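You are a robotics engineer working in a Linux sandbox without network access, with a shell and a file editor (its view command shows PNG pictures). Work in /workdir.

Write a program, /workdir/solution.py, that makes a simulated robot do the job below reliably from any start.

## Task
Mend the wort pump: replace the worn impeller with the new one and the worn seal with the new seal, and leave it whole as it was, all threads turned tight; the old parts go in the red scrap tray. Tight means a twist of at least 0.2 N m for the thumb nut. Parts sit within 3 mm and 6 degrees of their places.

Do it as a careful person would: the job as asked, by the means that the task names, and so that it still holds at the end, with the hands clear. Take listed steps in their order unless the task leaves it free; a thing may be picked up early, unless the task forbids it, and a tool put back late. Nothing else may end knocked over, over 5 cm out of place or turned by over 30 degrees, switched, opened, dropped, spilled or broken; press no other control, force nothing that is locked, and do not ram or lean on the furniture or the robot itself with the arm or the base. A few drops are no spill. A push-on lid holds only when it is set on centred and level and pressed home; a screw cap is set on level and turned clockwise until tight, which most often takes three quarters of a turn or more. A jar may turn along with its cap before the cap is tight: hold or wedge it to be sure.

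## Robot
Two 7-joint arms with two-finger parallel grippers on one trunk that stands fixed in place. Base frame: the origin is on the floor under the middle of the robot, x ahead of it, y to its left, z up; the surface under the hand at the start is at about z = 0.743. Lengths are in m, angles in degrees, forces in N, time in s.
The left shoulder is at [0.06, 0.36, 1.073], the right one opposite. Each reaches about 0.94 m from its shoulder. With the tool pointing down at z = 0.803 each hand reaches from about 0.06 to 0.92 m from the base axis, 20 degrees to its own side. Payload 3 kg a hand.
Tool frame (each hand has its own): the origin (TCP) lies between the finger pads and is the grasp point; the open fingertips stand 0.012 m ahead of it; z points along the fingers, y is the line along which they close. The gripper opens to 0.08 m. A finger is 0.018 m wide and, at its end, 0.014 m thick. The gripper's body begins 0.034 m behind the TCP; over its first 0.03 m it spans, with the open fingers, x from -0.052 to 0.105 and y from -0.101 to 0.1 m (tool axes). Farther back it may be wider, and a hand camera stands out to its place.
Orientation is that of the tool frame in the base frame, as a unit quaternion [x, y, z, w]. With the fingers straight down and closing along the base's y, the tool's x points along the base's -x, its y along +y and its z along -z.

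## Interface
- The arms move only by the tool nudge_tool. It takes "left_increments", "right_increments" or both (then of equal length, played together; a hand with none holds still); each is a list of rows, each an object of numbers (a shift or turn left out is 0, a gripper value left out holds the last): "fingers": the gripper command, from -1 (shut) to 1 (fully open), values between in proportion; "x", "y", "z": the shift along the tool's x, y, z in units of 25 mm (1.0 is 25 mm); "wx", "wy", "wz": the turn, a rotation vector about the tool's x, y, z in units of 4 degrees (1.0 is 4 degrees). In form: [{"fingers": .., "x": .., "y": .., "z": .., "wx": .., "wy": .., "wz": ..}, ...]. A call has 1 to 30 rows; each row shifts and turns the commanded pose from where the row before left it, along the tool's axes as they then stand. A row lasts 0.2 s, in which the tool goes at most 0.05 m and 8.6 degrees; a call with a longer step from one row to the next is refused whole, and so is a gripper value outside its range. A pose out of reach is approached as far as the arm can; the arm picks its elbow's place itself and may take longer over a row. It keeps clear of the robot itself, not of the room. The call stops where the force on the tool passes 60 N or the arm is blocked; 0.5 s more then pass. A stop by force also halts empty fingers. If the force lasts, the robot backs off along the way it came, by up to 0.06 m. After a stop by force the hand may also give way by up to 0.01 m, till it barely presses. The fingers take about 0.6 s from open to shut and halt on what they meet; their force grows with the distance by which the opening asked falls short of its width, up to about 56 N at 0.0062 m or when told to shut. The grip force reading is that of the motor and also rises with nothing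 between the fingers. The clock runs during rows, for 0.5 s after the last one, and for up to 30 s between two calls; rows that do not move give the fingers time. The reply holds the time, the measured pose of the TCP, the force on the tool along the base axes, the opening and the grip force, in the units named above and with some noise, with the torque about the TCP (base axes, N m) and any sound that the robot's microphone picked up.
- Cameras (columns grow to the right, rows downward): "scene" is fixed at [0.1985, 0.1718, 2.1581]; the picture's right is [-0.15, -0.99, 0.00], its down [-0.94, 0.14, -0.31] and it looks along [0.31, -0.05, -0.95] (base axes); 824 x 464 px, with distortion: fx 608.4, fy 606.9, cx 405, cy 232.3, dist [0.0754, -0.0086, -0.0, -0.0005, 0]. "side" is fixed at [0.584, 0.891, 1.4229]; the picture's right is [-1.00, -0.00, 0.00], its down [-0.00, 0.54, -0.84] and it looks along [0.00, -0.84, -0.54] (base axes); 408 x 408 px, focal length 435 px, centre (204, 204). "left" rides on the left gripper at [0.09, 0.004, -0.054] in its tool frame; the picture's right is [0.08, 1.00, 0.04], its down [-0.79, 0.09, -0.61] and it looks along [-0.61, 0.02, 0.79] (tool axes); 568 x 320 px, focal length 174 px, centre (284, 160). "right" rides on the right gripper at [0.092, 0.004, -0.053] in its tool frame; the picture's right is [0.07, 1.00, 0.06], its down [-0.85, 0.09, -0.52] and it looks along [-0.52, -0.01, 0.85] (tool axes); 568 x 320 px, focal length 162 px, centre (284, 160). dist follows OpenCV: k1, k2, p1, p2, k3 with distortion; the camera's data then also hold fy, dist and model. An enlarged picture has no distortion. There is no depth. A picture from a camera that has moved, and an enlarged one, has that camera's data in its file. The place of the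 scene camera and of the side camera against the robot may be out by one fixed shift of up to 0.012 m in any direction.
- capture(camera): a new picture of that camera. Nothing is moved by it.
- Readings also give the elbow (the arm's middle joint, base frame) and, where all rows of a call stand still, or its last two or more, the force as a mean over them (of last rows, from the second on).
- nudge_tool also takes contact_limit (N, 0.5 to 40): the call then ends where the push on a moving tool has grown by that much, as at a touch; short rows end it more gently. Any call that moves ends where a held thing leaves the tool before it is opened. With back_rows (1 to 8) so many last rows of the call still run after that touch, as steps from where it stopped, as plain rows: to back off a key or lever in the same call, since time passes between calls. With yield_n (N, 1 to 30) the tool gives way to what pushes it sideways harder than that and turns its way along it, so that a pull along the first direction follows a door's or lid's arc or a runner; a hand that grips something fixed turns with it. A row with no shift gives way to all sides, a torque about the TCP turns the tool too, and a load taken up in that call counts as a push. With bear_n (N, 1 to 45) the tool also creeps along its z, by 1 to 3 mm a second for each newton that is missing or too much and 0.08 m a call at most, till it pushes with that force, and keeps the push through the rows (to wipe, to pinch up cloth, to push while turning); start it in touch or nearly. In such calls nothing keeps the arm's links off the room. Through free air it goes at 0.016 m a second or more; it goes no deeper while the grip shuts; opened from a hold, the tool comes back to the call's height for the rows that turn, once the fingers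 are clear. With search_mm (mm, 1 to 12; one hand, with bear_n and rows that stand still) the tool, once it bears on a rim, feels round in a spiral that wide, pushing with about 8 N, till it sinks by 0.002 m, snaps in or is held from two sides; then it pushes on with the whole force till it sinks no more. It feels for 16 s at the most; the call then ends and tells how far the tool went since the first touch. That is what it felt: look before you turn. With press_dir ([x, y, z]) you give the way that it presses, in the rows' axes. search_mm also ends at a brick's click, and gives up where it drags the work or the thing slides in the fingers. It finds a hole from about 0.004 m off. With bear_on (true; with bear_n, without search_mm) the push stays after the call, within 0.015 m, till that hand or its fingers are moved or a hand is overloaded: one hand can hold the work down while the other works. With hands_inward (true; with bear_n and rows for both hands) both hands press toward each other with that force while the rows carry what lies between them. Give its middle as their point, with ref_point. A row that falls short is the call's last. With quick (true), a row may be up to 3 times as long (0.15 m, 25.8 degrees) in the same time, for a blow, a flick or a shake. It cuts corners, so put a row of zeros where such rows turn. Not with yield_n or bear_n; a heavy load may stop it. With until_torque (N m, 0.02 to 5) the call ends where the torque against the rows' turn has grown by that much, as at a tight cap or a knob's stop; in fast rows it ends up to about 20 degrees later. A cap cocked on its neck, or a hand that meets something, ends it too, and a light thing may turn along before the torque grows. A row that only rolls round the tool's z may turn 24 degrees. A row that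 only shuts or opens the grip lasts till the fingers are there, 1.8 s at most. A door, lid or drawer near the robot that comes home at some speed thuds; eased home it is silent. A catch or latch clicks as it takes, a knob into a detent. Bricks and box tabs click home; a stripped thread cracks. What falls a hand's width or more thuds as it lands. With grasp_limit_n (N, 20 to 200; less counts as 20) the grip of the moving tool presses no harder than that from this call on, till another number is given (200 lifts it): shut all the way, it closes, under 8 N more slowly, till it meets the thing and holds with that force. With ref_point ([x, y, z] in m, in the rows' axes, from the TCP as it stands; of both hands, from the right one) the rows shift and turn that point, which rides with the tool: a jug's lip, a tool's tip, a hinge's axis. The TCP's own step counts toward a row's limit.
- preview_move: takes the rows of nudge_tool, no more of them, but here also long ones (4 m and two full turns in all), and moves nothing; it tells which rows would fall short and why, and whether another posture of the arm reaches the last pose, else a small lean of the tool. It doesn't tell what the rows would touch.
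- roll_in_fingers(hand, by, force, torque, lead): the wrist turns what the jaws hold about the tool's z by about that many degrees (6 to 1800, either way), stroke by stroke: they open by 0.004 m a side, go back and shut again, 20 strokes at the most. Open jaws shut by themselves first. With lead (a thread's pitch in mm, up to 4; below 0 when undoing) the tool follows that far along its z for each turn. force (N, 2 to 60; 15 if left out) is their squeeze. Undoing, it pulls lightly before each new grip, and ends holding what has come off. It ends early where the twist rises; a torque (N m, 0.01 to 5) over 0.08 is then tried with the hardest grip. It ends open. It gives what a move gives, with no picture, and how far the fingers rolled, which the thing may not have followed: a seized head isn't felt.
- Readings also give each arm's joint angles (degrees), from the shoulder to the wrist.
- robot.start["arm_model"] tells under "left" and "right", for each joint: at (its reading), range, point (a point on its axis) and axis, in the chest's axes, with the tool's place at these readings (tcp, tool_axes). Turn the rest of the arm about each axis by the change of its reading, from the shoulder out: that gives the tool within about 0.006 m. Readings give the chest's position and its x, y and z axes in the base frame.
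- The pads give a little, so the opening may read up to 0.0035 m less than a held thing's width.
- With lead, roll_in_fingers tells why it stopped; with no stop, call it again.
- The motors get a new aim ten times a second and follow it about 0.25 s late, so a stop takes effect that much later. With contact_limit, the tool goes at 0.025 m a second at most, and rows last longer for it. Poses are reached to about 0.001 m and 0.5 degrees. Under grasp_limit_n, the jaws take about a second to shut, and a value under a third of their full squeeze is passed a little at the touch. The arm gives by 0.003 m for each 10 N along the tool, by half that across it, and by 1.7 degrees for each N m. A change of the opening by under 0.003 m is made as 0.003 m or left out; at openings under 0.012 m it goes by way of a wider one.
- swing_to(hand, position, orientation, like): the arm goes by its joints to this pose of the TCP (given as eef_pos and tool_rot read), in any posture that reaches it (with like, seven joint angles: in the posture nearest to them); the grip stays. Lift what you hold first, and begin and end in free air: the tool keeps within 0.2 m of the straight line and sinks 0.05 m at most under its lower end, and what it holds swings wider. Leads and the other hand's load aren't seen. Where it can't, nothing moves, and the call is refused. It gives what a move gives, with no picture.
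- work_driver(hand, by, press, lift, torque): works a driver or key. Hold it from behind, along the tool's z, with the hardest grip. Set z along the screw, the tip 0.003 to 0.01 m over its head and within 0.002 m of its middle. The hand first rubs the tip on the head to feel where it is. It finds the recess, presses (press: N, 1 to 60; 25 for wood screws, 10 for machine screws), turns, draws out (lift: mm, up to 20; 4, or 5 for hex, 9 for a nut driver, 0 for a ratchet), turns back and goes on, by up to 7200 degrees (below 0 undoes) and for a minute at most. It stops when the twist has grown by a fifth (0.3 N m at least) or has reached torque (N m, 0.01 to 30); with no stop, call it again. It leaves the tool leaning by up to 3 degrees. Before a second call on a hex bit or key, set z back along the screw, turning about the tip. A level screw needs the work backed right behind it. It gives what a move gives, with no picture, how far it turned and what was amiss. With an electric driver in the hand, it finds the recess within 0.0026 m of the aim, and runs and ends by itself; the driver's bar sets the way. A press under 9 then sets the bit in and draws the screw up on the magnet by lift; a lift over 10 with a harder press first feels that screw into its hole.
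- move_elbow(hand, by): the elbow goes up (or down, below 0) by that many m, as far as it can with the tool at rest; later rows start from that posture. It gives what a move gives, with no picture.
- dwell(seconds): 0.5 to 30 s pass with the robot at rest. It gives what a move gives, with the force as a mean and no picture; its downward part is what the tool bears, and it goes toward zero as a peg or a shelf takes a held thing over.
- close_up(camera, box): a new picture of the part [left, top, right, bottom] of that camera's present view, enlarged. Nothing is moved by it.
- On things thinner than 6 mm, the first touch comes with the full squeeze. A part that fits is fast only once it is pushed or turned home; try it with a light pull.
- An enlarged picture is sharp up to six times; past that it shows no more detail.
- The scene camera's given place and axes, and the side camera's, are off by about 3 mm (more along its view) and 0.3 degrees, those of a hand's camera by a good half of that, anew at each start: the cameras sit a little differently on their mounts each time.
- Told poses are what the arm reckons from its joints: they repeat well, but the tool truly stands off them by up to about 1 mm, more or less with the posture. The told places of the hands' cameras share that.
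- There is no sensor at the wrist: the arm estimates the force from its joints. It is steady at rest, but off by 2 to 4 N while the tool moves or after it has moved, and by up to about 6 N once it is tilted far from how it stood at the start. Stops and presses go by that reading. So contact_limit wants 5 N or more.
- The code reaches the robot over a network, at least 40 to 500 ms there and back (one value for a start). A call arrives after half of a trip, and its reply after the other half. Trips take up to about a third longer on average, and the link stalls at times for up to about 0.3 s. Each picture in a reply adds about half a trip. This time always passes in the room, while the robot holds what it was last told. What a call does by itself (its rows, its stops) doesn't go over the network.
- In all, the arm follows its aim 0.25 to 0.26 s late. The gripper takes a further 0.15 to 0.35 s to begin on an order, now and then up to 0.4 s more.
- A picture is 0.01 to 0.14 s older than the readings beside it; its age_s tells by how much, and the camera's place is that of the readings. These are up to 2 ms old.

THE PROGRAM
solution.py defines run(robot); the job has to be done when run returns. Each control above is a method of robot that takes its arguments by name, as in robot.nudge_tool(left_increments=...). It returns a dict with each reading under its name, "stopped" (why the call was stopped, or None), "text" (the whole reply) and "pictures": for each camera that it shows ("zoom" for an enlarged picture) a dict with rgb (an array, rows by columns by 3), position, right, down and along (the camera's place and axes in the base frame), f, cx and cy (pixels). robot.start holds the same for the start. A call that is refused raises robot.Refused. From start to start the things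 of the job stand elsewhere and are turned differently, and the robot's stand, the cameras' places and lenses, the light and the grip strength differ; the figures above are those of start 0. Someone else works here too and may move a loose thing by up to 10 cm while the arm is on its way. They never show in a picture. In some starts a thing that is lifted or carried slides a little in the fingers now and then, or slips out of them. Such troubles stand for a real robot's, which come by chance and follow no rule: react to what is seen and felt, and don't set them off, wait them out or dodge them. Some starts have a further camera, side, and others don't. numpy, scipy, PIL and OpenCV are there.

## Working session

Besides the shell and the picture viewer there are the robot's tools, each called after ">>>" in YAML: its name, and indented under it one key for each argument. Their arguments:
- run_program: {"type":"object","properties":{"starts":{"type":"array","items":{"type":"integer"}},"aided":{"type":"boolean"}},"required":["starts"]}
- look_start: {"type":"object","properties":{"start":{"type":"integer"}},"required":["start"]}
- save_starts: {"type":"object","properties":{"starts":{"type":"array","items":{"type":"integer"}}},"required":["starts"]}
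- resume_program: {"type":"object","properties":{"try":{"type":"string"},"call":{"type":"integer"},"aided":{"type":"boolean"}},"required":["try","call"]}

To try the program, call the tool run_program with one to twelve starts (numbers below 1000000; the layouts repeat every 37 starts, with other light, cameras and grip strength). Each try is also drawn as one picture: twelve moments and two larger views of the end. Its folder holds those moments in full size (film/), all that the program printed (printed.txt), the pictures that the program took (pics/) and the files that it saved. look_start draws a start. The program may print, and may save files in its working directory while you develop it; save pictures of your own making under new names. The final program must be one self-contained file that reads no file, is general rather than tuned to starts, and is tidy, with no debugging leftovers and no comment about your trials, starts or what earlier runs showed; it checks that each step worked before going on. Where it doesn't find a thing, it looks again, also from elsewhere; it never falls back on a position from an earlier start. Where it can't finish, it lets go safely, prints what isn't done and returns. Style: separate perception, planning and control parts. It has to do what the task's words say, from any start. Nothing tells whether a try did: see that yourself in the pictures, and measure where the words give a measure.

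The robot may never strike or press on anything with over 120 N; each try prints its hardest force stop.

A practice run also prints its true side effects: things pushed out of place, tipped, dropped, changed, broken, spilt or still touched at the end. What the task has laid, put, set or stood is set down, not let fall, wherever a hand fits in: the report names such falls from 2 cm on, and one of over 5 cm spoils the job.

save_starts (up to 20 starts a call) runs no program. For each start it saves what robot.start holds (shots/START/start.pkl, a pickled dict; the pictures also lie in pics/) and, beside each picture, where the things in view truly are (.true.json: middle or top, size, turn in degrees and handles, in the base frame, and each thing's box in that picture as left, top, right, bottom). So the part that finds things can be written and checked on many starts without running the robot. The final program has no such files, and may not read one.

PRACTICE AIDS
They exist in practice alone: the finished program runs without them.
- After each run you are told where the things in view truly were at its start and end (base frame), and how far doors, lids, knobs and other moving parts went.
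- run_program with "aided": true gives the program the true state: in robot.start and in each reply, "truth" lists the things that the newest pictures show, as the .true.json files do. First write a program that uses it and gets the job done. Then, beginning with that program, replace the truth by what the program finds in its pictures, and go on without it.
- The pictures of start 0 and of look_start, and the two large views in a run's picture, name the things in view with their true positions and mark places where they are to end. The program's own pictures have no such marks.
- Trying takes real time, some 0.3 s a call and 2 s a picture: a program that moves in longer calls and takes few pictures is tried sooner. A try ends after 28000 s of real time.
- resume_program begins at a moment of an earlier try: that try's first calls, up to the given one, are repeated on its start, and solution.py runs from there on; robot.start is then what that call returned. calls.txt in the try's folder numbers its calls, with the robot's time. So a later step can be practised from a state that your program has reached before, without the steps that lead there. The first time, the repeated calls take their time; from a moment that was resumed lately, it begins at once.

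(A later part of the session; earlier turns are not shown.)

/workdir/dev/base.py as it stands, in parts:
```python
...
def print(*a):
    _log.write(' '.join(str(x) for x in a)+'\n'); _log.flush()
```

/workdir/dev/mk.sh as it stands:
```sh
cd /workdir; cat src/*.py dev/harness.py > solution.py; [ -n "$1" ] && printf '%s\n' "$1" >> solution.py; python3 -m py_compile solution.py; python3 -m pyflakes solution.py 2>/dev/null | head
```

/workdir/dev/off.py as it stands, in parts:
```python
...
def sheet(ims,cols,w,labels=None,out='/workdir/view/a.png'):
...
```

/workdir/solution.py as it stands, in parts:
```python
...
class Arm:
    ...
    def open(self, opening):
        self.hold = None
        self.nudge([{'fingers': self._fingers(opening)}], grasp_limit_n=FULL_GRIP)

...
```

>>> resume_program:
  try: "102_start224"
  call: 652

```text
start 224: the program ran to its end; ended at 1373 s after 2 calls; force stops 0; side effects: pump cover is still touched; picture: runs/103_start224/film.png
truly, at the start (base frame, m): new impeller middle [0.587, 0.449, 0.759], turned -157.0 degrees; new seal middle [0.721, 0.415, 0.757], turned -4.0 degrees; pump cover middle [0.674, 0.24, 0.899], turned -84.0 degrees; thumb nut middle [0.718, 0.23, 0.895], turned -84.0 degrees; thumb nut middle [0.668, 0.293, 0.895], turned -84.0 degrees; thumb nut middle [0.632, 0.221, 0.895], turned -84.0 degrees; scrap tray top [0.787, -0.171, 0.743], turned -66.0 degrees
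truly, at the end (base frame, m): new impeller middle [0.673, 0.246, 0.865], turned -150.0 degrees; new seal middle [0.673, 0.246, 0.866], turned 33.0 degrees; pump cover middle [0.673, 0.241, 0.899], turned -84.0 degrees; thumb nut middle [0.718, 0.23, 0.896], turned -33.0 degrees; thumb nut middle [0.668, 0.293, 0.896], turned -29.0 degrees; thumb nut middle [0.632, 0.221, 0.896], turned -34.0 degrees; worn impeller middle [0.824, -0.156, 0.763], turned -114.0 degrees; worn seal middle [0.756, -0.196, 0.746], turned -163.0 degrees; scrap tray top [0.787, -0.171, 0.743], turned -66.0 degrees; seal rest middle [0.719, 0.415, 0.747], turned -92.0 degrees; leaflet middle [0.946, 0.229, 0.88], turned -85.0 degrees
clock: 1370.1
left_eef_pos: [0.6662, 0.2529, 0.9599]
left_tool_rot: [0.084, 0.996, 0.007, -0.012]
left_ft_force: [-14.3, 11.8, -4.4]
left_torque: [-0.83, -0.83, 0.11]
left_width: 0.0125
left_gripper_force: 0.0
left_joint angles: [-19.4, 21.9, 32.2, 109.5, -15.1, 54.0, 10.6]
left_elbow: [0.247, 0.379, 1.3401]
right_eef_pos: [0.2814, -0.5991, 1.1233]
right_tool_rot: [0.001, 1.0, 0.001, -0.001]
right_ft_force: [3.4, -3.8, 0.0]
right_torque: [0.3, 0.3, 0.05]
right_width: 0.0191
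right_gripper_force: 0.1
right_joint angles: [-47.0, -42.7, -0.4, 149.3, -0.2, 73.5, -47.2]
right_elbow: [-0.0451, -0.2479, 1.3609]
left joints allow a turn about the tool's z of: [240.0, -120.0]
chest position: [0.0016, 
True [0.671  0.2444 0.9425] [-0.8  0.8  7. ] 0.0125
False [0.671  0.2444 0.9425] [-4.5  2.3 14.8] 0.0125
```

>>> resume_program:
  try: "102_start223"
  call: 917

```text
start 223: the program ran to its end; ended at 1866 s after 2 calls; force stops 0; side effects: pump nut is still touched; pump nut was dropped, not set down; picture: runs/104_start223/film.png
truly, at the start (base frame, m): new impeller middle [0.561, 0.274, 0.758], turned -103.0 degrees; new seal middle [0.65, 0.441, 0.758], turned 137.0 degrees; pump cover middle [0.638, 0.159, 0.898], turned -92.0 degrees; thumb nut middle [0.681, 0.143, 0.894], turned -92.0 degrees; thumb nut middle [0.64, 0.212, 0.894], turned -92.0 degrees; thumb nut middle [0.594, 0.146, 0.894], turned -92.0 degrees; worn seal middle [0.638, 0.164, 0.865], turned -92.0 degrees; scrap tray top [0.618, -0.066, 0.742], turned -91.0 degrees; red scrap tray middle [0.618, -0.066, 0.754], turned -91.0 degrees; seal rest middle [0.649, 0.444, 0.747], turned -133.0 degrees
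truly, at the end (base frame, m): new impeller middle [0.639, 0.164, 0.864], turned -91.0 degrees; new seal middle [0.638, 0.164, 0.865], turned 107.0 degrees; pump cover middle [0.638, 0.16, 0.898], turned -92.0 degrees; thumb nut middle [0.681, 0.143, 0.894], turned -152.0 degrees; thumb nut middle [0.436, 0.162, 0.749], turned -151.0 degrees; thumb nut middle [0.594, 0.146, 0.894], turned -163.0 degrees; worn impeller middle [0.665, -0.066, 0.762], turned -92.0 degrees; worn seal middle [0.572, -0.056, 0.745], turned -20.0 degrees; scrap tray top [0.618, -0.066, 0.742], turned -91.0 degrees; leaflet middle [0.898, 0.101, 0.875], turned -84.0 degrees; red scrap tray middle [0.618, -0.066, 0.754], turned -91.0 degrees; seal rest middle [0.649, 0.444, 0.747], turned -133.0 degrees
clock: 1863.0
left_eef_pos: [0.6826, 0.1431, 0.926]
left_tool_rot: [0.167, 0.986, 0.001, -0.001]
left_ft_force: [-0.1, -2.0, 2.0]
left_torque: [0.08, -0.07, 0.05]
left_width: 0.012
left_gripper_force: 0.1
left_joint angles: [-25.3, 42.2, 53.5, 99.0, -38.9, 59.4, 22.8]
left_elbow: [0.313, 0.4062, 1.274]
right_eef_pos: [0.2801, -0.6008, 1.1226]
right_tool_rot: [0.001, 1.0, 0.0, 0.0]
right_ft_force: [1.2, -0.6, -1.1]
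right_torque: [0.06, 0.1, 0.09]
right_width: 0.08
right_gripper_force: 0.0
right_joint angles: [-12.3, -48.8, -28.0, 148.4, -21.2, 77.8, -26.8]
right_elbow: [-0.134, -0.3571, 1.336]
left joints allow a turn about the tool's z of: [240.0, -110.0]
chest position: [0.0002, -0.0002, 1.
False [0.6824 0.1431 0.926 ] [-2.4  0.3  8.8] 0.012
False [0.6824 0.1431 0.9259] [-4.5  1.1 16.7] 0.012
```

```bash
cd /workdir && cat > /tmp/fh.py <<'E'
def run(robot):
    print(robot.start['stopped']); print(robot.start['text'][690:])
    for i in range(3):
        r=robot.dwell(seconds=0.5); print(r['left_eef_pos'],r['left_ft_force'],r['left_joint angles'],r['left_elbow'],r['chest position'])
E
sh dev/mk.sh "$(cat /tmp/fh.py)"
```

```text
(no output)
```

>>> resume_program:
  try: "102_start224"
  call: 652

```text
start 224: the program ran to its end; ended at 1374 s after 3 calls; force stops 0; side effects: the hand isn't clear of pump cover; picture: runs/105_start224/film.png
truly, at the start (base frame, m): new impeller middle [0.587, 0.449, 0.759], turned -157.0 degrees; new seal middle [0.721, 0.415, 0.757], turned -4.0 degrees; pump cover middle [0.674, 0.24, 0.899], turned -84.0 degrees; thumb nut middle [0.718, 0.23, 0.895], turned -84.0 degrees; thumb nut middle [0.668, 0.293, 0.895], turned -84.0 degrees; thumb nut middle [0.632, 0.221, 0.895], turned -84.0 degrees; scrap tray top [0.787, -0.171, 0.743], turned -66.0 degrees
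truly, at the end (base frame, m): new seal middle [0.673, 0.246, 0.866], turned 33.0 degrees; pump cover middle [0.673, 0.241, 0.899], turned -84.0 degrees; thumb nut middle [0.718, 0.23, 0.896], turned -33.0 degrees; thumb nut middle [0.668, 0.293, 0.896], turned -29.0 degrees; thumb nut middle [0.632, 0.221, 0.896], turned -34.0 degrees; worn impeller middle [0.824, -0.156, 0.763], turned -114.0 degrees; worn seal middle [0.756, -0.196, 0.746], turned -163.0 degrees; scrap tray top [0.787, -0.171, 0.743], turned -66.0 degrees; seal rest middle [0.719, 0.415, 0.747], turned -92.0 degrees; leaflet middle [0.946, 0.229, 0.88], turned -85.0 degrees
stopped in row 8 (left hand): the force on the tool changed by as much as was asked; the commanded pose now lies on the row's line, as far along as the tool got
 [0.0016, 0.0009, 1.073]
chest axes: [[1.0, 0.0, -0.0016], [0.0, 1.0, -0.0008], [0.0016, 0.0008, 1.0]]
stopped in row 8 (left hand): the force on the tool changed by as much as was asked; the commanded pose now lies on the row's line, as far along as the tool got
[0.6707, 0.2439, 0.9432] [0.8, -0.1, -0.9] [-18.3, 24.3, 31.6, 109.3, -16.7, 51.2, 11.3] [0.258, 0.38, 1.3319] [-0.0, -0.0001, 1.0731]
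[0.6707, 0.2439, 0.9433] [0.6, -0.1, -1.1] [-18.3, 24.3, 31.6, 109.3, -16.7, 51.2, 11.3] [0.258, 0.38, 1.3319] [-0.0, -0.0001, 1.0731]
[0.6707, 0.2439, 0.9432] [0.7, -0.1, -1.1] [-18.3, 24.3, 31.6, 109.3, -16.7, 51.2, 11.3] [0.258, 0.38, 1.3319] [-0.0, -0.0001, 1.0731]
```

```bash
cd /workdir && cat src/*.py > solution.py && cmp solution.py runs/102_start224/solution.py && echo "identical to the tried file"; python3 -m py_compile solution.py; grep -n -i "truth\|pickle\|debug\|todo\|trial\|earlier run\|start [0-9]\|imwrite\|imread\|np.save\|np.load" solution.py; grep -n "print(" solution.py; grep -n "^import\|^from\|^# [A-Z][a-z]*$\|^# The job" solution.py
```

```text
identical to the tried file
1443:        print(f'Setback: {setback}.')
2285:        print('The pump is mended.')
2289:    print('Not done: ' + ', '.join(step[0] for step in steps) + '.')
7:from collections import namedtuple
8:from functools import cached_property, partial
9:from itertools import permutations, product
11:import cv2
12:import numpy as np
13:from scipy import ndimage
14:from scipy.optimize import least_squares
15:from scipy.spatial.transform import Rotation
18:# Model
181:# Perception
741:# Planning
1169:# Control
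1429:# The job
```

>>> run_program:
  starts: [225,226,227,228,229,230,231,232,233,234,235,236]

```text
start 225: the program ran to its end; ended at 1337 s after 807 calls; force stops 0; side effects: none; picture: runs/106_start225/film.png
truly, at the start (base frame, m): new impeller middle [0.599, 0.396, 0.756], turned 146.0 degrees; new seal middle [0.711, 0.476, 0.752], turned -1.0 degrees; pump cover middle [0.619, 0.258, 0.91], turned -87.0 degrees; thumb nut middle [0.668, 0.244, 0.905], turned -87.0 degrees; thumb nut middle [0.616, 0.316, 0.905], turned -87.0 degrees; thumb nut middle [0.573, 0.238, 0.906], turned -106.0 degrees; worn impeller middle [0.619, 0.263, 0.872], turned -87.0 degrees; scrap tray top [0.665, -0.026, 0.738], turned -98.0 degrees
truly, at the end (base frame, m): new impeller middle [0.619, 0.263, 0.872], turned 151.0 degrees; new seal middle [0.618, 0.264, 0.873], turned -22.0 degrees; pump cover middle [0.619, 0.257, 0.91], turned -87.0 degrees; thumb nut middle [0.668, 0.244, 0.905], turned -113.0 degrees; thumb nut middle [0.616, 0.316, 0.905], turned -124.0 degrees; thumb nut middle [0.573, 0.238, 0.905], turned 23.0 degrees; worn impeller middle [0.711, -0.032, 0.76], turned -86.0 degrees; worn seal middle [0.623, -0.019, 0.74], turned 74.0 degrees; scrap tray top [0.666, -0.026, 0.738], turned -98.0 degrees
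The pump is mended.

start 226: the program ran to its end; ended at 1765 s after 1000 calls; force stops 0; side effects: none; picture: runs/106_start226/film.png
truly, at the start (base frame, m): new impeller middle [0.696, 0.104, 0.753], turned -17.0 degrees; new seal middle [0.833, 0.164, 0.749], turned 18.0 degrees; pump cover middle [0.767, -0.008, 0.9], turned -100.0 degrees; thumb nut middle [0.809, -0.031, 0.896], turned -100.0 degrees; thumb nut middle [0.777, 0.047, 0.895], turned -100.0 degrees; thumb nut middle [0.72, -0.016, 0.896], turned -100.0 degrees; scrap tray top [0.638, -0.239, 0.736], turned -108.0 degrees; red scrap tray middle [0.638, -0.239, 0.747], turned -108.0 degrees
truly, at the end (base frame, m): new impeller middle [0.768, -0.003, 0.864], turned 78.0 degrees; new seal middle [0.768, -0.003, 0.865], turned 1.0 degrees; pump cover middle [0.767, -0.008, 0.9], turned -100.0 degrees; thumb nut middle [0.809, -0.031, 0.896], turned -110.0 degrees; thumb nut middle [0.777, 0.047, 0.896], turned 133.0 degrees; thumb nut middle [0.72, -0.016, 0.896], turned 126.0 degrees; worn impeller middle [0.596, -0.223, 0.757], turned -145.0 degrees; worn seal middle [0.683, -0.244, 0.738], turned -104.0 degrees; scrap tray top [0.638, -0.239, 0.736], turned -108.0 degrees
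The pump is mended.

start 227: the program ran to its end; ended at 1442 s after 826 calls; force stops 0; side effects: none; picture: runs/106_start227/film.png
truly, at the start (base frame, m): new impeller middle [0.617, 0.228, 0.764], turned -118.0 degrees; new seal middle [0.778, 0.385, 0.762], turned 174.0 degrees; pump cover middle [0.738, 0.169, 0.908], turned -81.0 degrees; thumb nut middle [0.785, 0.161, 0.904], turned -81.0 degrees; thumb nut middle [0.729, 0.223, 0.904], turned -81.0 degrees; thumb nut middle [0.697, 0.147, 0.905], turned 171.0 degrees; worn seal middle [0.737, 0.175, 0.874], turned -81.0 degrees; scrap tray top [0.738, -0.207, 0.747], turned -70.0 degrees; red scrap tray middle [0.738, -0.207, 0.759], turned -70.0 degrees
truly, at the end (base frame, m): new impeller middle [0.737, 0.174, 0.873], turned -143.0 degrees; new seal middle [0.737, 0.175, 0.874], turned 117.0 degrees; pump cover middle [0.739, 0.168, 0.908], turned -81.0 degrees; thumb nut middle [0.785, 0.161, 0.904], turned -70.0 degrees; thumb nut middle [0.729, 0.223, 0.904], turned -66.0 degrees; thumb nut middle [0.697, 0.147, 0.904], turned 29.0 degrees; worn impeller middle [0.694, -0.225, 0.768], turned -110.0 degrees; worn seal middle [0.784, -0.204, 0.75], turned -92.0 degrees; scrap tray top [0.738, -0.207, 0.747], turned -70.0 degrees
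The pump is mended.

start 228: the program ran to its end; ended at 1636 s after 891 calls; force stops 0; side effects: none; picture: runs/106_start228/film.png
truly, at the start (base frame, m): new impeller middle [0.559, 0.401, 0.766], turned 172.0 degrees; new seal middle [0.776, 0.47, 0.763], turned 144.0 degrees; pump cover middle [0.692, 0.23, 0.917], turned -84.0 degrees; thumb nut middle [0.74, 0.218, 0.912], turned -84.0 degrees; thumb nut middle [0.687, 0.287, 0.914], turned -33.0 degrees; thumb nut middle [0.648, 0.209, 0.912], turned 120.0 degrees; scrap tray top [0.723, -0.129, 0.748], turned -98.0 degrees
truly, at the end (base frame, m): new impeller middle [0.692, 0.235, 0.88], turned 157.0 degrees; new seal middle [0.692, 0.236, 0.881], turned 124.0 degrees; pump cover middle [0.692, 0.229, 0.916], turned -84.0 degrees; thumb nut middle [0.74, 0.218, 0.912], turned 31.0 degrees; thumb nut middle [0.687, 0.287, 0.912], turned -123.0 degrees; thumb nut middle [0.648, 0.209, 0.912], turned -121.0 degrees; worn impeller middle [0.678, -0.123, 0.77], turned -99.0 degrees; worn seal middle [0.768, -0.125, 0.751], turned 6.0 degrees; scrap tray top [0.723, -0.129, 0.748], turned -98.0 degrees
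The pump is mended.

start 229: the program ran to its end; ended at 1338 s after 766 calls; force stops 0; side effects: none; picture: runs/106_start229/film.png
truly, at the start (base frame, m): new impeller middle [0.692, 0.468, 0.769], turned -141.0 degrees; new seal middle [0.807, 0.518, 0.765], turned -174.0 degrees; pump cover middle [0.672, 0.318, 0.924], turned -75.0 degrees; thumb nut middle [0.723, 0.314, 0.92], turned -75.0 degrees; thumb nut middle [0.657, 0.375, 0.921], turned 12.0 degrees; thumb nut middle [0.63, 0.29, 0.92], turned -75.0 degrees; scrap tray top [0.661, 0.004, 0.75], turned -27.0 degrees
truly, at the end (base frame, m): new impeller middle [0.671, 0.323, 0.886], turned -79.0 degrees; new seal middle [0.671, 0.324, 0.887], turned 163.0 degrees; pump cover middle [0.672, 0.318, 0.924], turned -75.0 degrees; thumb nut middle [0.723, 0.314, 0.92], turned 110.0 degrees; thumb nut middle [0.657, 0.375, 0.92], turned -112.0 degrees; thumb nut middle [0.63, 0.29, 0.92], turned 101.0 degrees; worn impeller middle [0.678, 0.043, 0.773], turned -120.0 degrees; worn seal middle [0.647, -0.04, 0.753], turned 142.0 degrees; scrap tray top [0.661, 0.004, 0.75], turned -27.0 degrees
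The pump is mended.

start 230: the program ran to its end; ended at 1594 s after 849 calls; force stops 0; side effects: none; picture: runs/106_start230/film.png
truly, at the start (base frame, m): new impeller middle [0.73, 0.115, 0.756], turned 72.0 degrees; new seal middle [0.702, 0.464, 0.754], turned 45.0 degrees; pump cover middle [0.7, 0.257, 0.898], turned -77.0 degrees; thumb nut middle [0.747, 0.253, 0.894], turned -77.0 degrees; thumb nut middle [0.688, 0.31, 0.895], turned 10.0 degrees; thumb nut middle [0.661, 0.233, 0.894], turned -77.0 degrees; worn seal middle [0.699, 0.263, 0.865], turned -77.0 degrees; scrap tray top [0.814, -0.061, 0.74], turned -74.0 degrees
truly, at the end (base frame, m): new impeller middle [0.699, 0.263, 0.864], turned -13.0 degrees; new seal middle [0.699, 0.263, 0.865], turned 40.0 degrees; pump cover middle [0.701, 0.257, 0.898], turned -77.0 degrees; thumb nut middle [0.747, 0.253, 0.894], turned 147.0 degrees; thumb nut middle [0.688, 0.31, 0.894], turned -40.0 degrees; thumb nut middle [0.661, 0.233, 0.894], turned 142.0 degrees; worn impeller middle [0.841, -0.054, 0.761], turned -119.0 degrees; worn seal middle [0.771, -0.075, 0.743], turned -10.0 degrees; scrap tray top [0.814, -0.061, 0.74], turned -74.0 degrees
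Setback: the new seal slipped out of the fingers.
The pump is mended.

start 231: the program ran to its end; ended at 1498 s after 865 calls; force stops 0; side effects: none; picture: runs/106_start231/film.png
truly, at the start (base frame, m): new impeller middle [0.586, 0.344, 0.765], turned 58.0 degrees; new seal middle [0.657, 0.455, 0.762], turned -16.0 degrees; pump cover middle [0.717, 0.198, 0.911], turned -81.0 degrees; thumb nut middle [0.764, 0.19, 0.908], turned 119.0 degrees; thumb nut middle [0.708, 0.252, 0.908], turned -68.0 degrees; thumb nut middle [0.675, 0.175, 0.907], turned -131.0 degrees; scrap tray top [0.699, -0.107, 0.748], turned -86.0 degrees; seal rest middle [0.654, 0.454, 0.752], turned -106.0 degrees; red scrap tray middle [0.699, -0.107, 0.759], turned -86.0 degrees
truly, at the end (base frame, m): new impeller middle [0.717, 0.203, 0.876], turned 96.0 degrees; new seal middle [0.716, 0.203, 0.876], turned -53.0 degrees; pump cover middle [0.717, 0.198, 0.911], turned -81.0 degrees; thumb nut middle [0.764, 0.19, 0.907], turned -169.0 degrees; thumb nut middle [0.708, 0.252, 0.907], turned -76.0 degrees; thumb nut middle [0.675, 0.175, 0.907], turned -125.0 degrees; worn impeller middle [0.651, -0.11, 0.769], turned -79.0 degrees; worn seal middle [0.744, -0.096, 0.75], turned -95.0 degrees; scrap tray top [0.699, -0.107, 0.748], turned -86.0 degrees
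Setback: the nut 1 slipped out of the fingers.
Setback: the cover slipped out of the fingers.
Setback: the nut 3 slipped out of the fingers.
The pump is mended.

start 232: the program ran to its end; ended at 1625 s after 828 calls; force stops 0; side effects: none; picture: runs/106_start232/film.png
truly, at the start (base frame, m): new impeller middle [0.593, 0.402, 0.764], turned 68.0 degrees; new seal middle [0.744, 0.393, 0.763], turned 40.0 degrees; pump cover middle [0.677, 0.251, 0.903], turned -79.0 degrees; thumb nut middle [0.722, 0.245, 0.9], turned -131.0 degrees; thumb nut middle [0.667, 0.303, 0.9], turned 88.0 degrees; thumb nut middle [0.638, 0.228, 0.899], turned 154.0 degrees; scrap tray top [0.634, -0.067, 0.748], turned -96.0 degrees; red scrap tray middle [0.634, -0.067, 0.76], turned -96.0 degrees
truly, at the end (base frame, m): new impeller middle [0.677, 0.257, 0.869], turned 97.0 degrees; new seal middle [0.676, 0.257, 0.87], turned -39.0 degrees; pump cover middle [0.677, 0.251, 0.903], turned -79.0 degrees; thumb nut middle [0.722, 0.245, 0.899], turned 27.0 degrees; thumb nut middle [0.667, 0.303, 0.899], turned 145.0 degrees; thumb nut middle [0.638, 0.228, 0.899], turned 158.0 degrees; worn impeller middle [0.594, -0.063, 0.768], turned -78.0 degrees; worn seal middle [0.674, -0.081, 0.751], turned -110.0 degrees; scrap tray top [0.634, -0.067, 0.748], turned -96.0 degrees
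Setback: the new seal slipped out of the fingers.
Setback: the nut 1 slipped out of the fingers.
Setback: the nut 3 slipped out of the fingers.
The pump is mended.

start 233: the program ran to its end; ended at 1603 s after 899 calls; force stops 0; side effects: none; picture: runs/106_start233/film.png
truly, at the start (base frame, m): new impeller middle [0.483, 0.27, 0.771], turned -92.0 degrees; new seal middle [0.709, 0.482, 0.767], turned -13.0 degrees; pump cover middle [0.663, 0.264, 0.924], turned -80.0 degrees; thumb nut middle [0.713, 0.256, 0.919], turned -80.0 degrees; thumb nut middle [0.653, 0.321, 0.919], turned -80.0 degrees; thumb nut middle [0.62, 0.239, 0.919], turned -80.0 degrees; worn seal middle [0.662, 0.269, 0.887], turned -80.0 degrees; scrap tray top [0.715, -0.053, 0.753], turned -113.0 degrees
truly, at the end (base frame, m): new impeller middle [0.662, 0.269, 0.886], turned -81.0 degrees; new seal middle [0.662, 0.269, 0.887], turned -35.0 degrees; pump cover middle [0.663, 0.264, 0.924], turned -80.0 degrees; thumb nut middle [0.713, 0.256, 0.919], turned 82.0 degrees; thumb nut middle [0.653, 0.321, 0.919], turned 92.0 degrees; thumb nut middle [0.62, 0.239, 0.919], turned 49.0 degrees; worn impeller middle [0.679, -0.037, 0.775], turned -110.0 degrees; worn seal middle [0.757, -0.058, 0.755], turned -5.0 degrees; scrap tray top [0.715, -0.053, 0.753], turned -113.0 degrees
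Setback: the nut 3 slipped out of the fingers.
The pump is mended.

start 234: the program ran to its end; ended at 1793 s after 985 calls; force stops 0; side effects: none; picture: runs/106_start234/film.png
truly, at the start (base frame, m): new impeller middle [0.597, 0.234, 0.768], turned 130.0 degrees; new seal middle [0.74, 0.234, 0.768], turned 167.0 degrees; pump cover middle [0.673, 0.011, 0.908], turned -95.0 degrees; thumb nut middle [0.714, -0.008, 0.905], turned 23.0 degrees; thumb nut middle [0.678, 0.063, 0.904], turned -95.0 degrees; thumb nut middle [0.628, 0.0, 0.904], turned 92.0 degrees; worn impeller middle [0.673, 0.016, 0.874], turned -95.0 degrees; scrap tray top [0.657, -0.369, 0.752], turned -47.0 degrees
truly, at the end (base frame, m): new impeller middle [0.673, 0.016, 0.874], turned 133.0 degrees; new seal middle [0.673, 0.016, 0.875], turned 117.0 degrees; pump cover middle [0.673, 0.01, 0.908], turned -95.0 degrees; thumb nut middle [0.714, -0.008, 0.904], turned -105.0 degrees; thumb nut middle [0.678, 0.063, 0.904], turned 139.0 degrees; thumb nut middle [0.628, 0.0, 0.904], turned -102.0 degrees; worn impeller middle [0.625, -0.398, 0.773], turned -83.0 degrees; worn seal middle [0.691, -0.338, 0.755], turned -50.0 degrees; scrap tray top [0.659, -0.368, 0.752], turned -47.0 degrees
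The pump is mended.

start 235: the program ran to its end; ended at 1518 s after 844 calls; force stops 0; side effects: none; picture: runs/106_start235/film.png
truly, at the start (base frame, m): new impeller middle [0.446, 0.072, 0.755], turned 152.0 degrees; new seal middle [0.813, 0.231, 0.751], turned 0.0 degrees; pump cover middle [0.624, 0.06, 0.912], turned -89.0 degrees; thumb nut middle [0.673, 0.044, 0.908], turned 48.0 degrees; thumb nut middle [0.623, 0.12, 0.908], turned -89.0 degrees; thumb nut middle [0.576, 0.042, 0.908], turned 140.0 degrees; worn impeller middle [0.624, 0.066, 0.874], turned -89.0 degrees; worn seal middle [0.624, 0.066, 0.875], turned -89.0 degrees; scrap tray top [0.625, -0.291, 0.737], turned -95.0 degrees; red scrap tray middle [0.625, -0.291, 0.749], turned -95.0 degrees; leaflet middle [0.951, -0.146, 0.868], turned -87.0 degrees
truly, at the end (base frame, m): new impeller middle [0.624, 0.066, 0.874], turned 95.0 degrees; new seal middle [0.624, 0.066, 0.875], turned -56.0 degrees; pump cover middle [0.624, 0.06, 0.912], turned -89.0 degrees; thumb nut middle [0.673, 0.044, 0.908], turned -58.0 degrees; thumb nut middle [0.623, 0.12, 0.908], turned 171.0 degrees; thumb nut middle [0.576, 0.042, 0.908], turned 121.0 degrees; worn impeller middle [0.669, -0.293, 0.76], turned -145.0 degrees; worn seal middle [0.584, -0.277, 0.74], turned -30.0 degrees; scrap tray top [0.625, -0.291, 0.737], turned -95.0 degrees
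The pump is mended.

start 236: the program ran to its end; ended at 1789 s after 956 calls; force stops 0; side effects: none; picture: runs/106_start236/film.png
truly, at the start (base frame, m): new impeller middle [0.707, 0.132, 0.764], turned 2.0 degrees; new seal middle [0.818, 0.147, 0.76], turned 149.0 degrees; pump cover middle [0.697, -0.056, 0.916], turned -102.0 degrees; thumb nut middle [0.74, -0.081, 0.911], turned -102.0 degrees; thumb nut middle [0.709, 0.001, 0.911], turned -102.0 degrees; thumb nut middle [0.648, -0.062, 0.911], turned -102.0 degrees; worn impeller middle [0.698, -0.05, 0.879], turned -102.0 degrees; worn seal middle [0.698, -0.05, 0.88], turned -102.0 degrees; scrap tray top [0.568, -0.418, 0.746], turned -67.0 degrees
truly, at the end (base frame, m): new impeller middle [0.698, -0.05, 0.879], turned -40.0 degrees; new seal middle [0.698, -0.05, 0.88], turned 165.0 degrees; pump cover middle [0.696, -0.056, 0.916], turned -101.0 degrees; thumb nut middle [0.74, -0.081, 0.911], turned 75.0 degrees; thumb nut middle [0.709, 0.001, 0.911], turned 67.0 degrees; thumb nut middle [0.648, -0.062, 0.911], turned 80.0 degrees; worn impeller middle [0.529, -0.432, 0.768], turned -131.0 degrees; worn seal middle [0.609, -0.409, 0.749], turned -82.0 degrees; scrap tray top [0.568, -0.418, 0.746], turned -67.0 degrees
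The pump is mended.
```

```bash
cd /workdir && cmp solution.py runs/106_start236/solution.py && cmp solution.py runs/101_start212/solution.py && echo same; F="runs/101_*/printed.txt runs/102_*/printed.txt runs/106_*/printed.txt"; ls $F | wc -l; cat $F | sed 's/nut [0-9]/nut/' | sort | uniq -c; grep -l slipped $F | wc -l; python3 - <<'E'
exec(open('dev/off.py').read())
rs=sorted(glob.glob('runs/10[126]_*'))
sheet([cv2.imread(r+'/film.png')[410:590,1010:1250,::-1] for r in rs],5,320,[r[-3:] for r in rs])
E
```

```text
same
25
      2 Setback: nothing was felt where a surface was seen.
      1 Setback: the cover slipped out of the fingers.
      3 Setback: the new seal slipped out of the fingers.
      1 Setback: the nut does not find its way in.
     12 Setback: the nut slipped out of the fingers.
      1 Setback: the worn impeller slipped out of the fingers.
      1 Setback: the worn seal slipped out of the fingers.
     25 The pump is mended.
9
```

View /workdir/view/a.png

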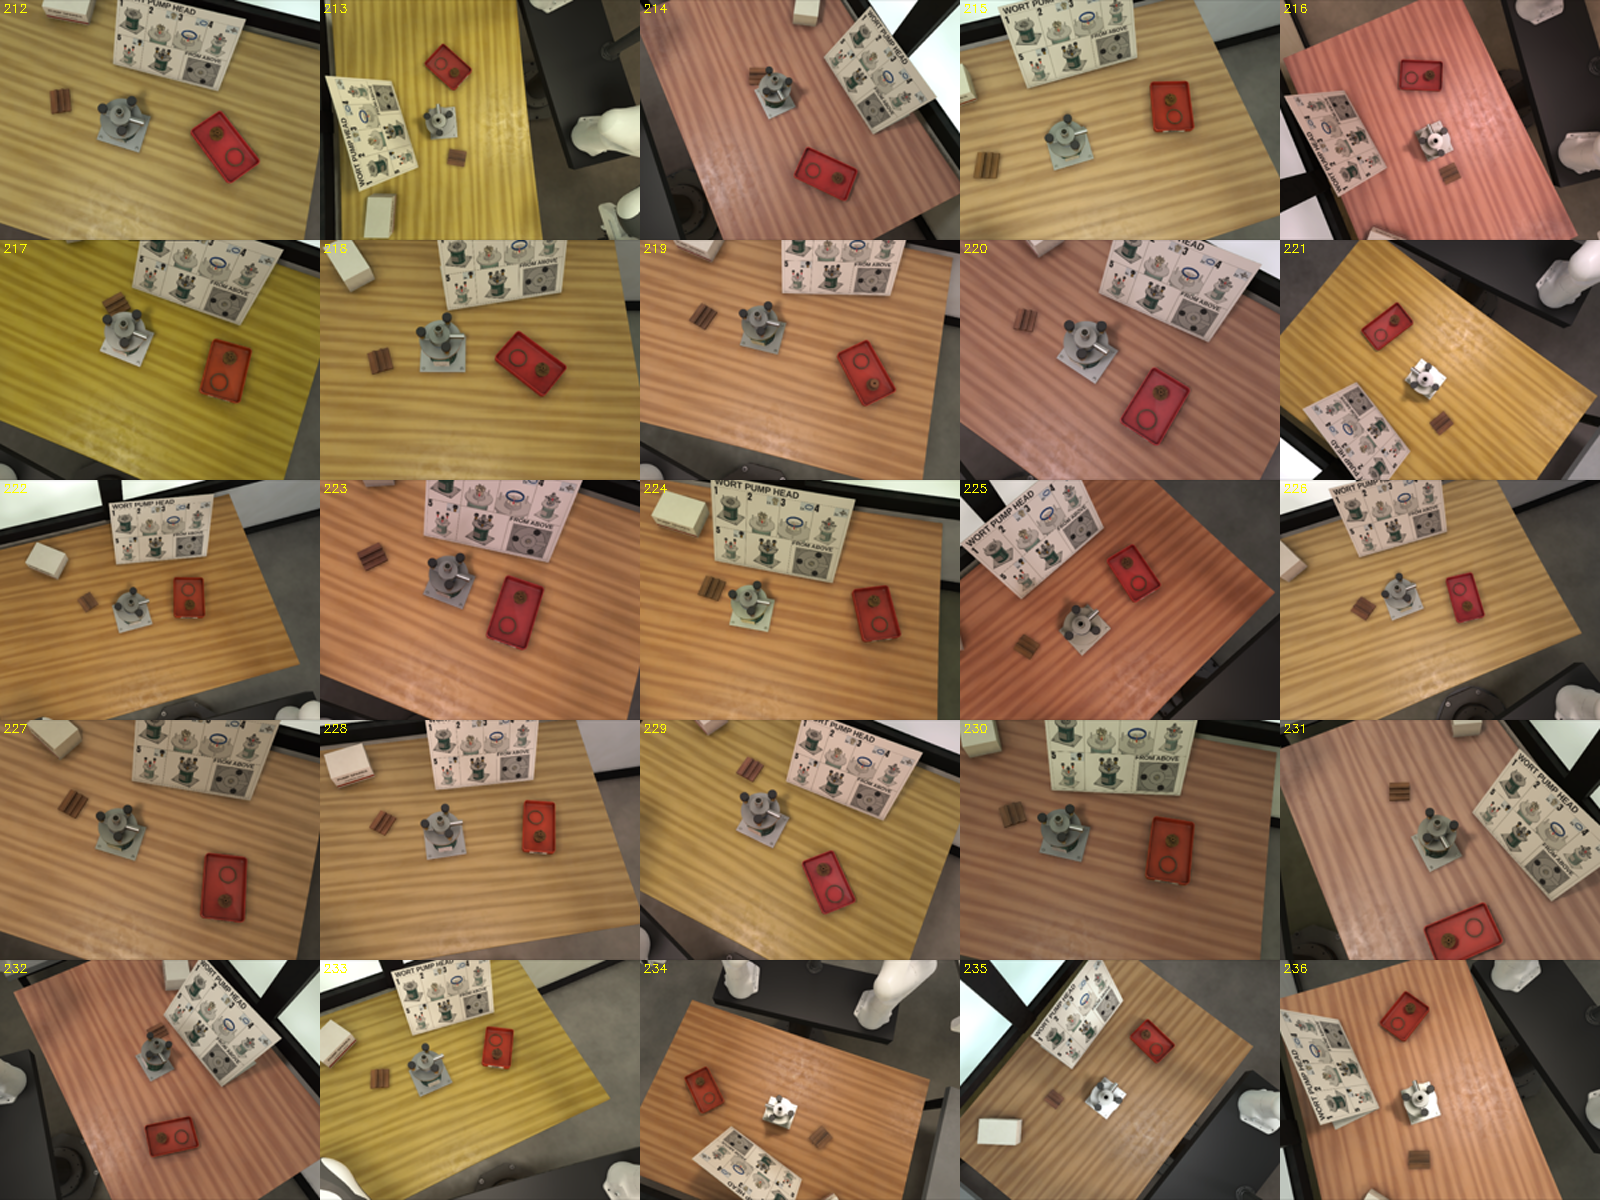

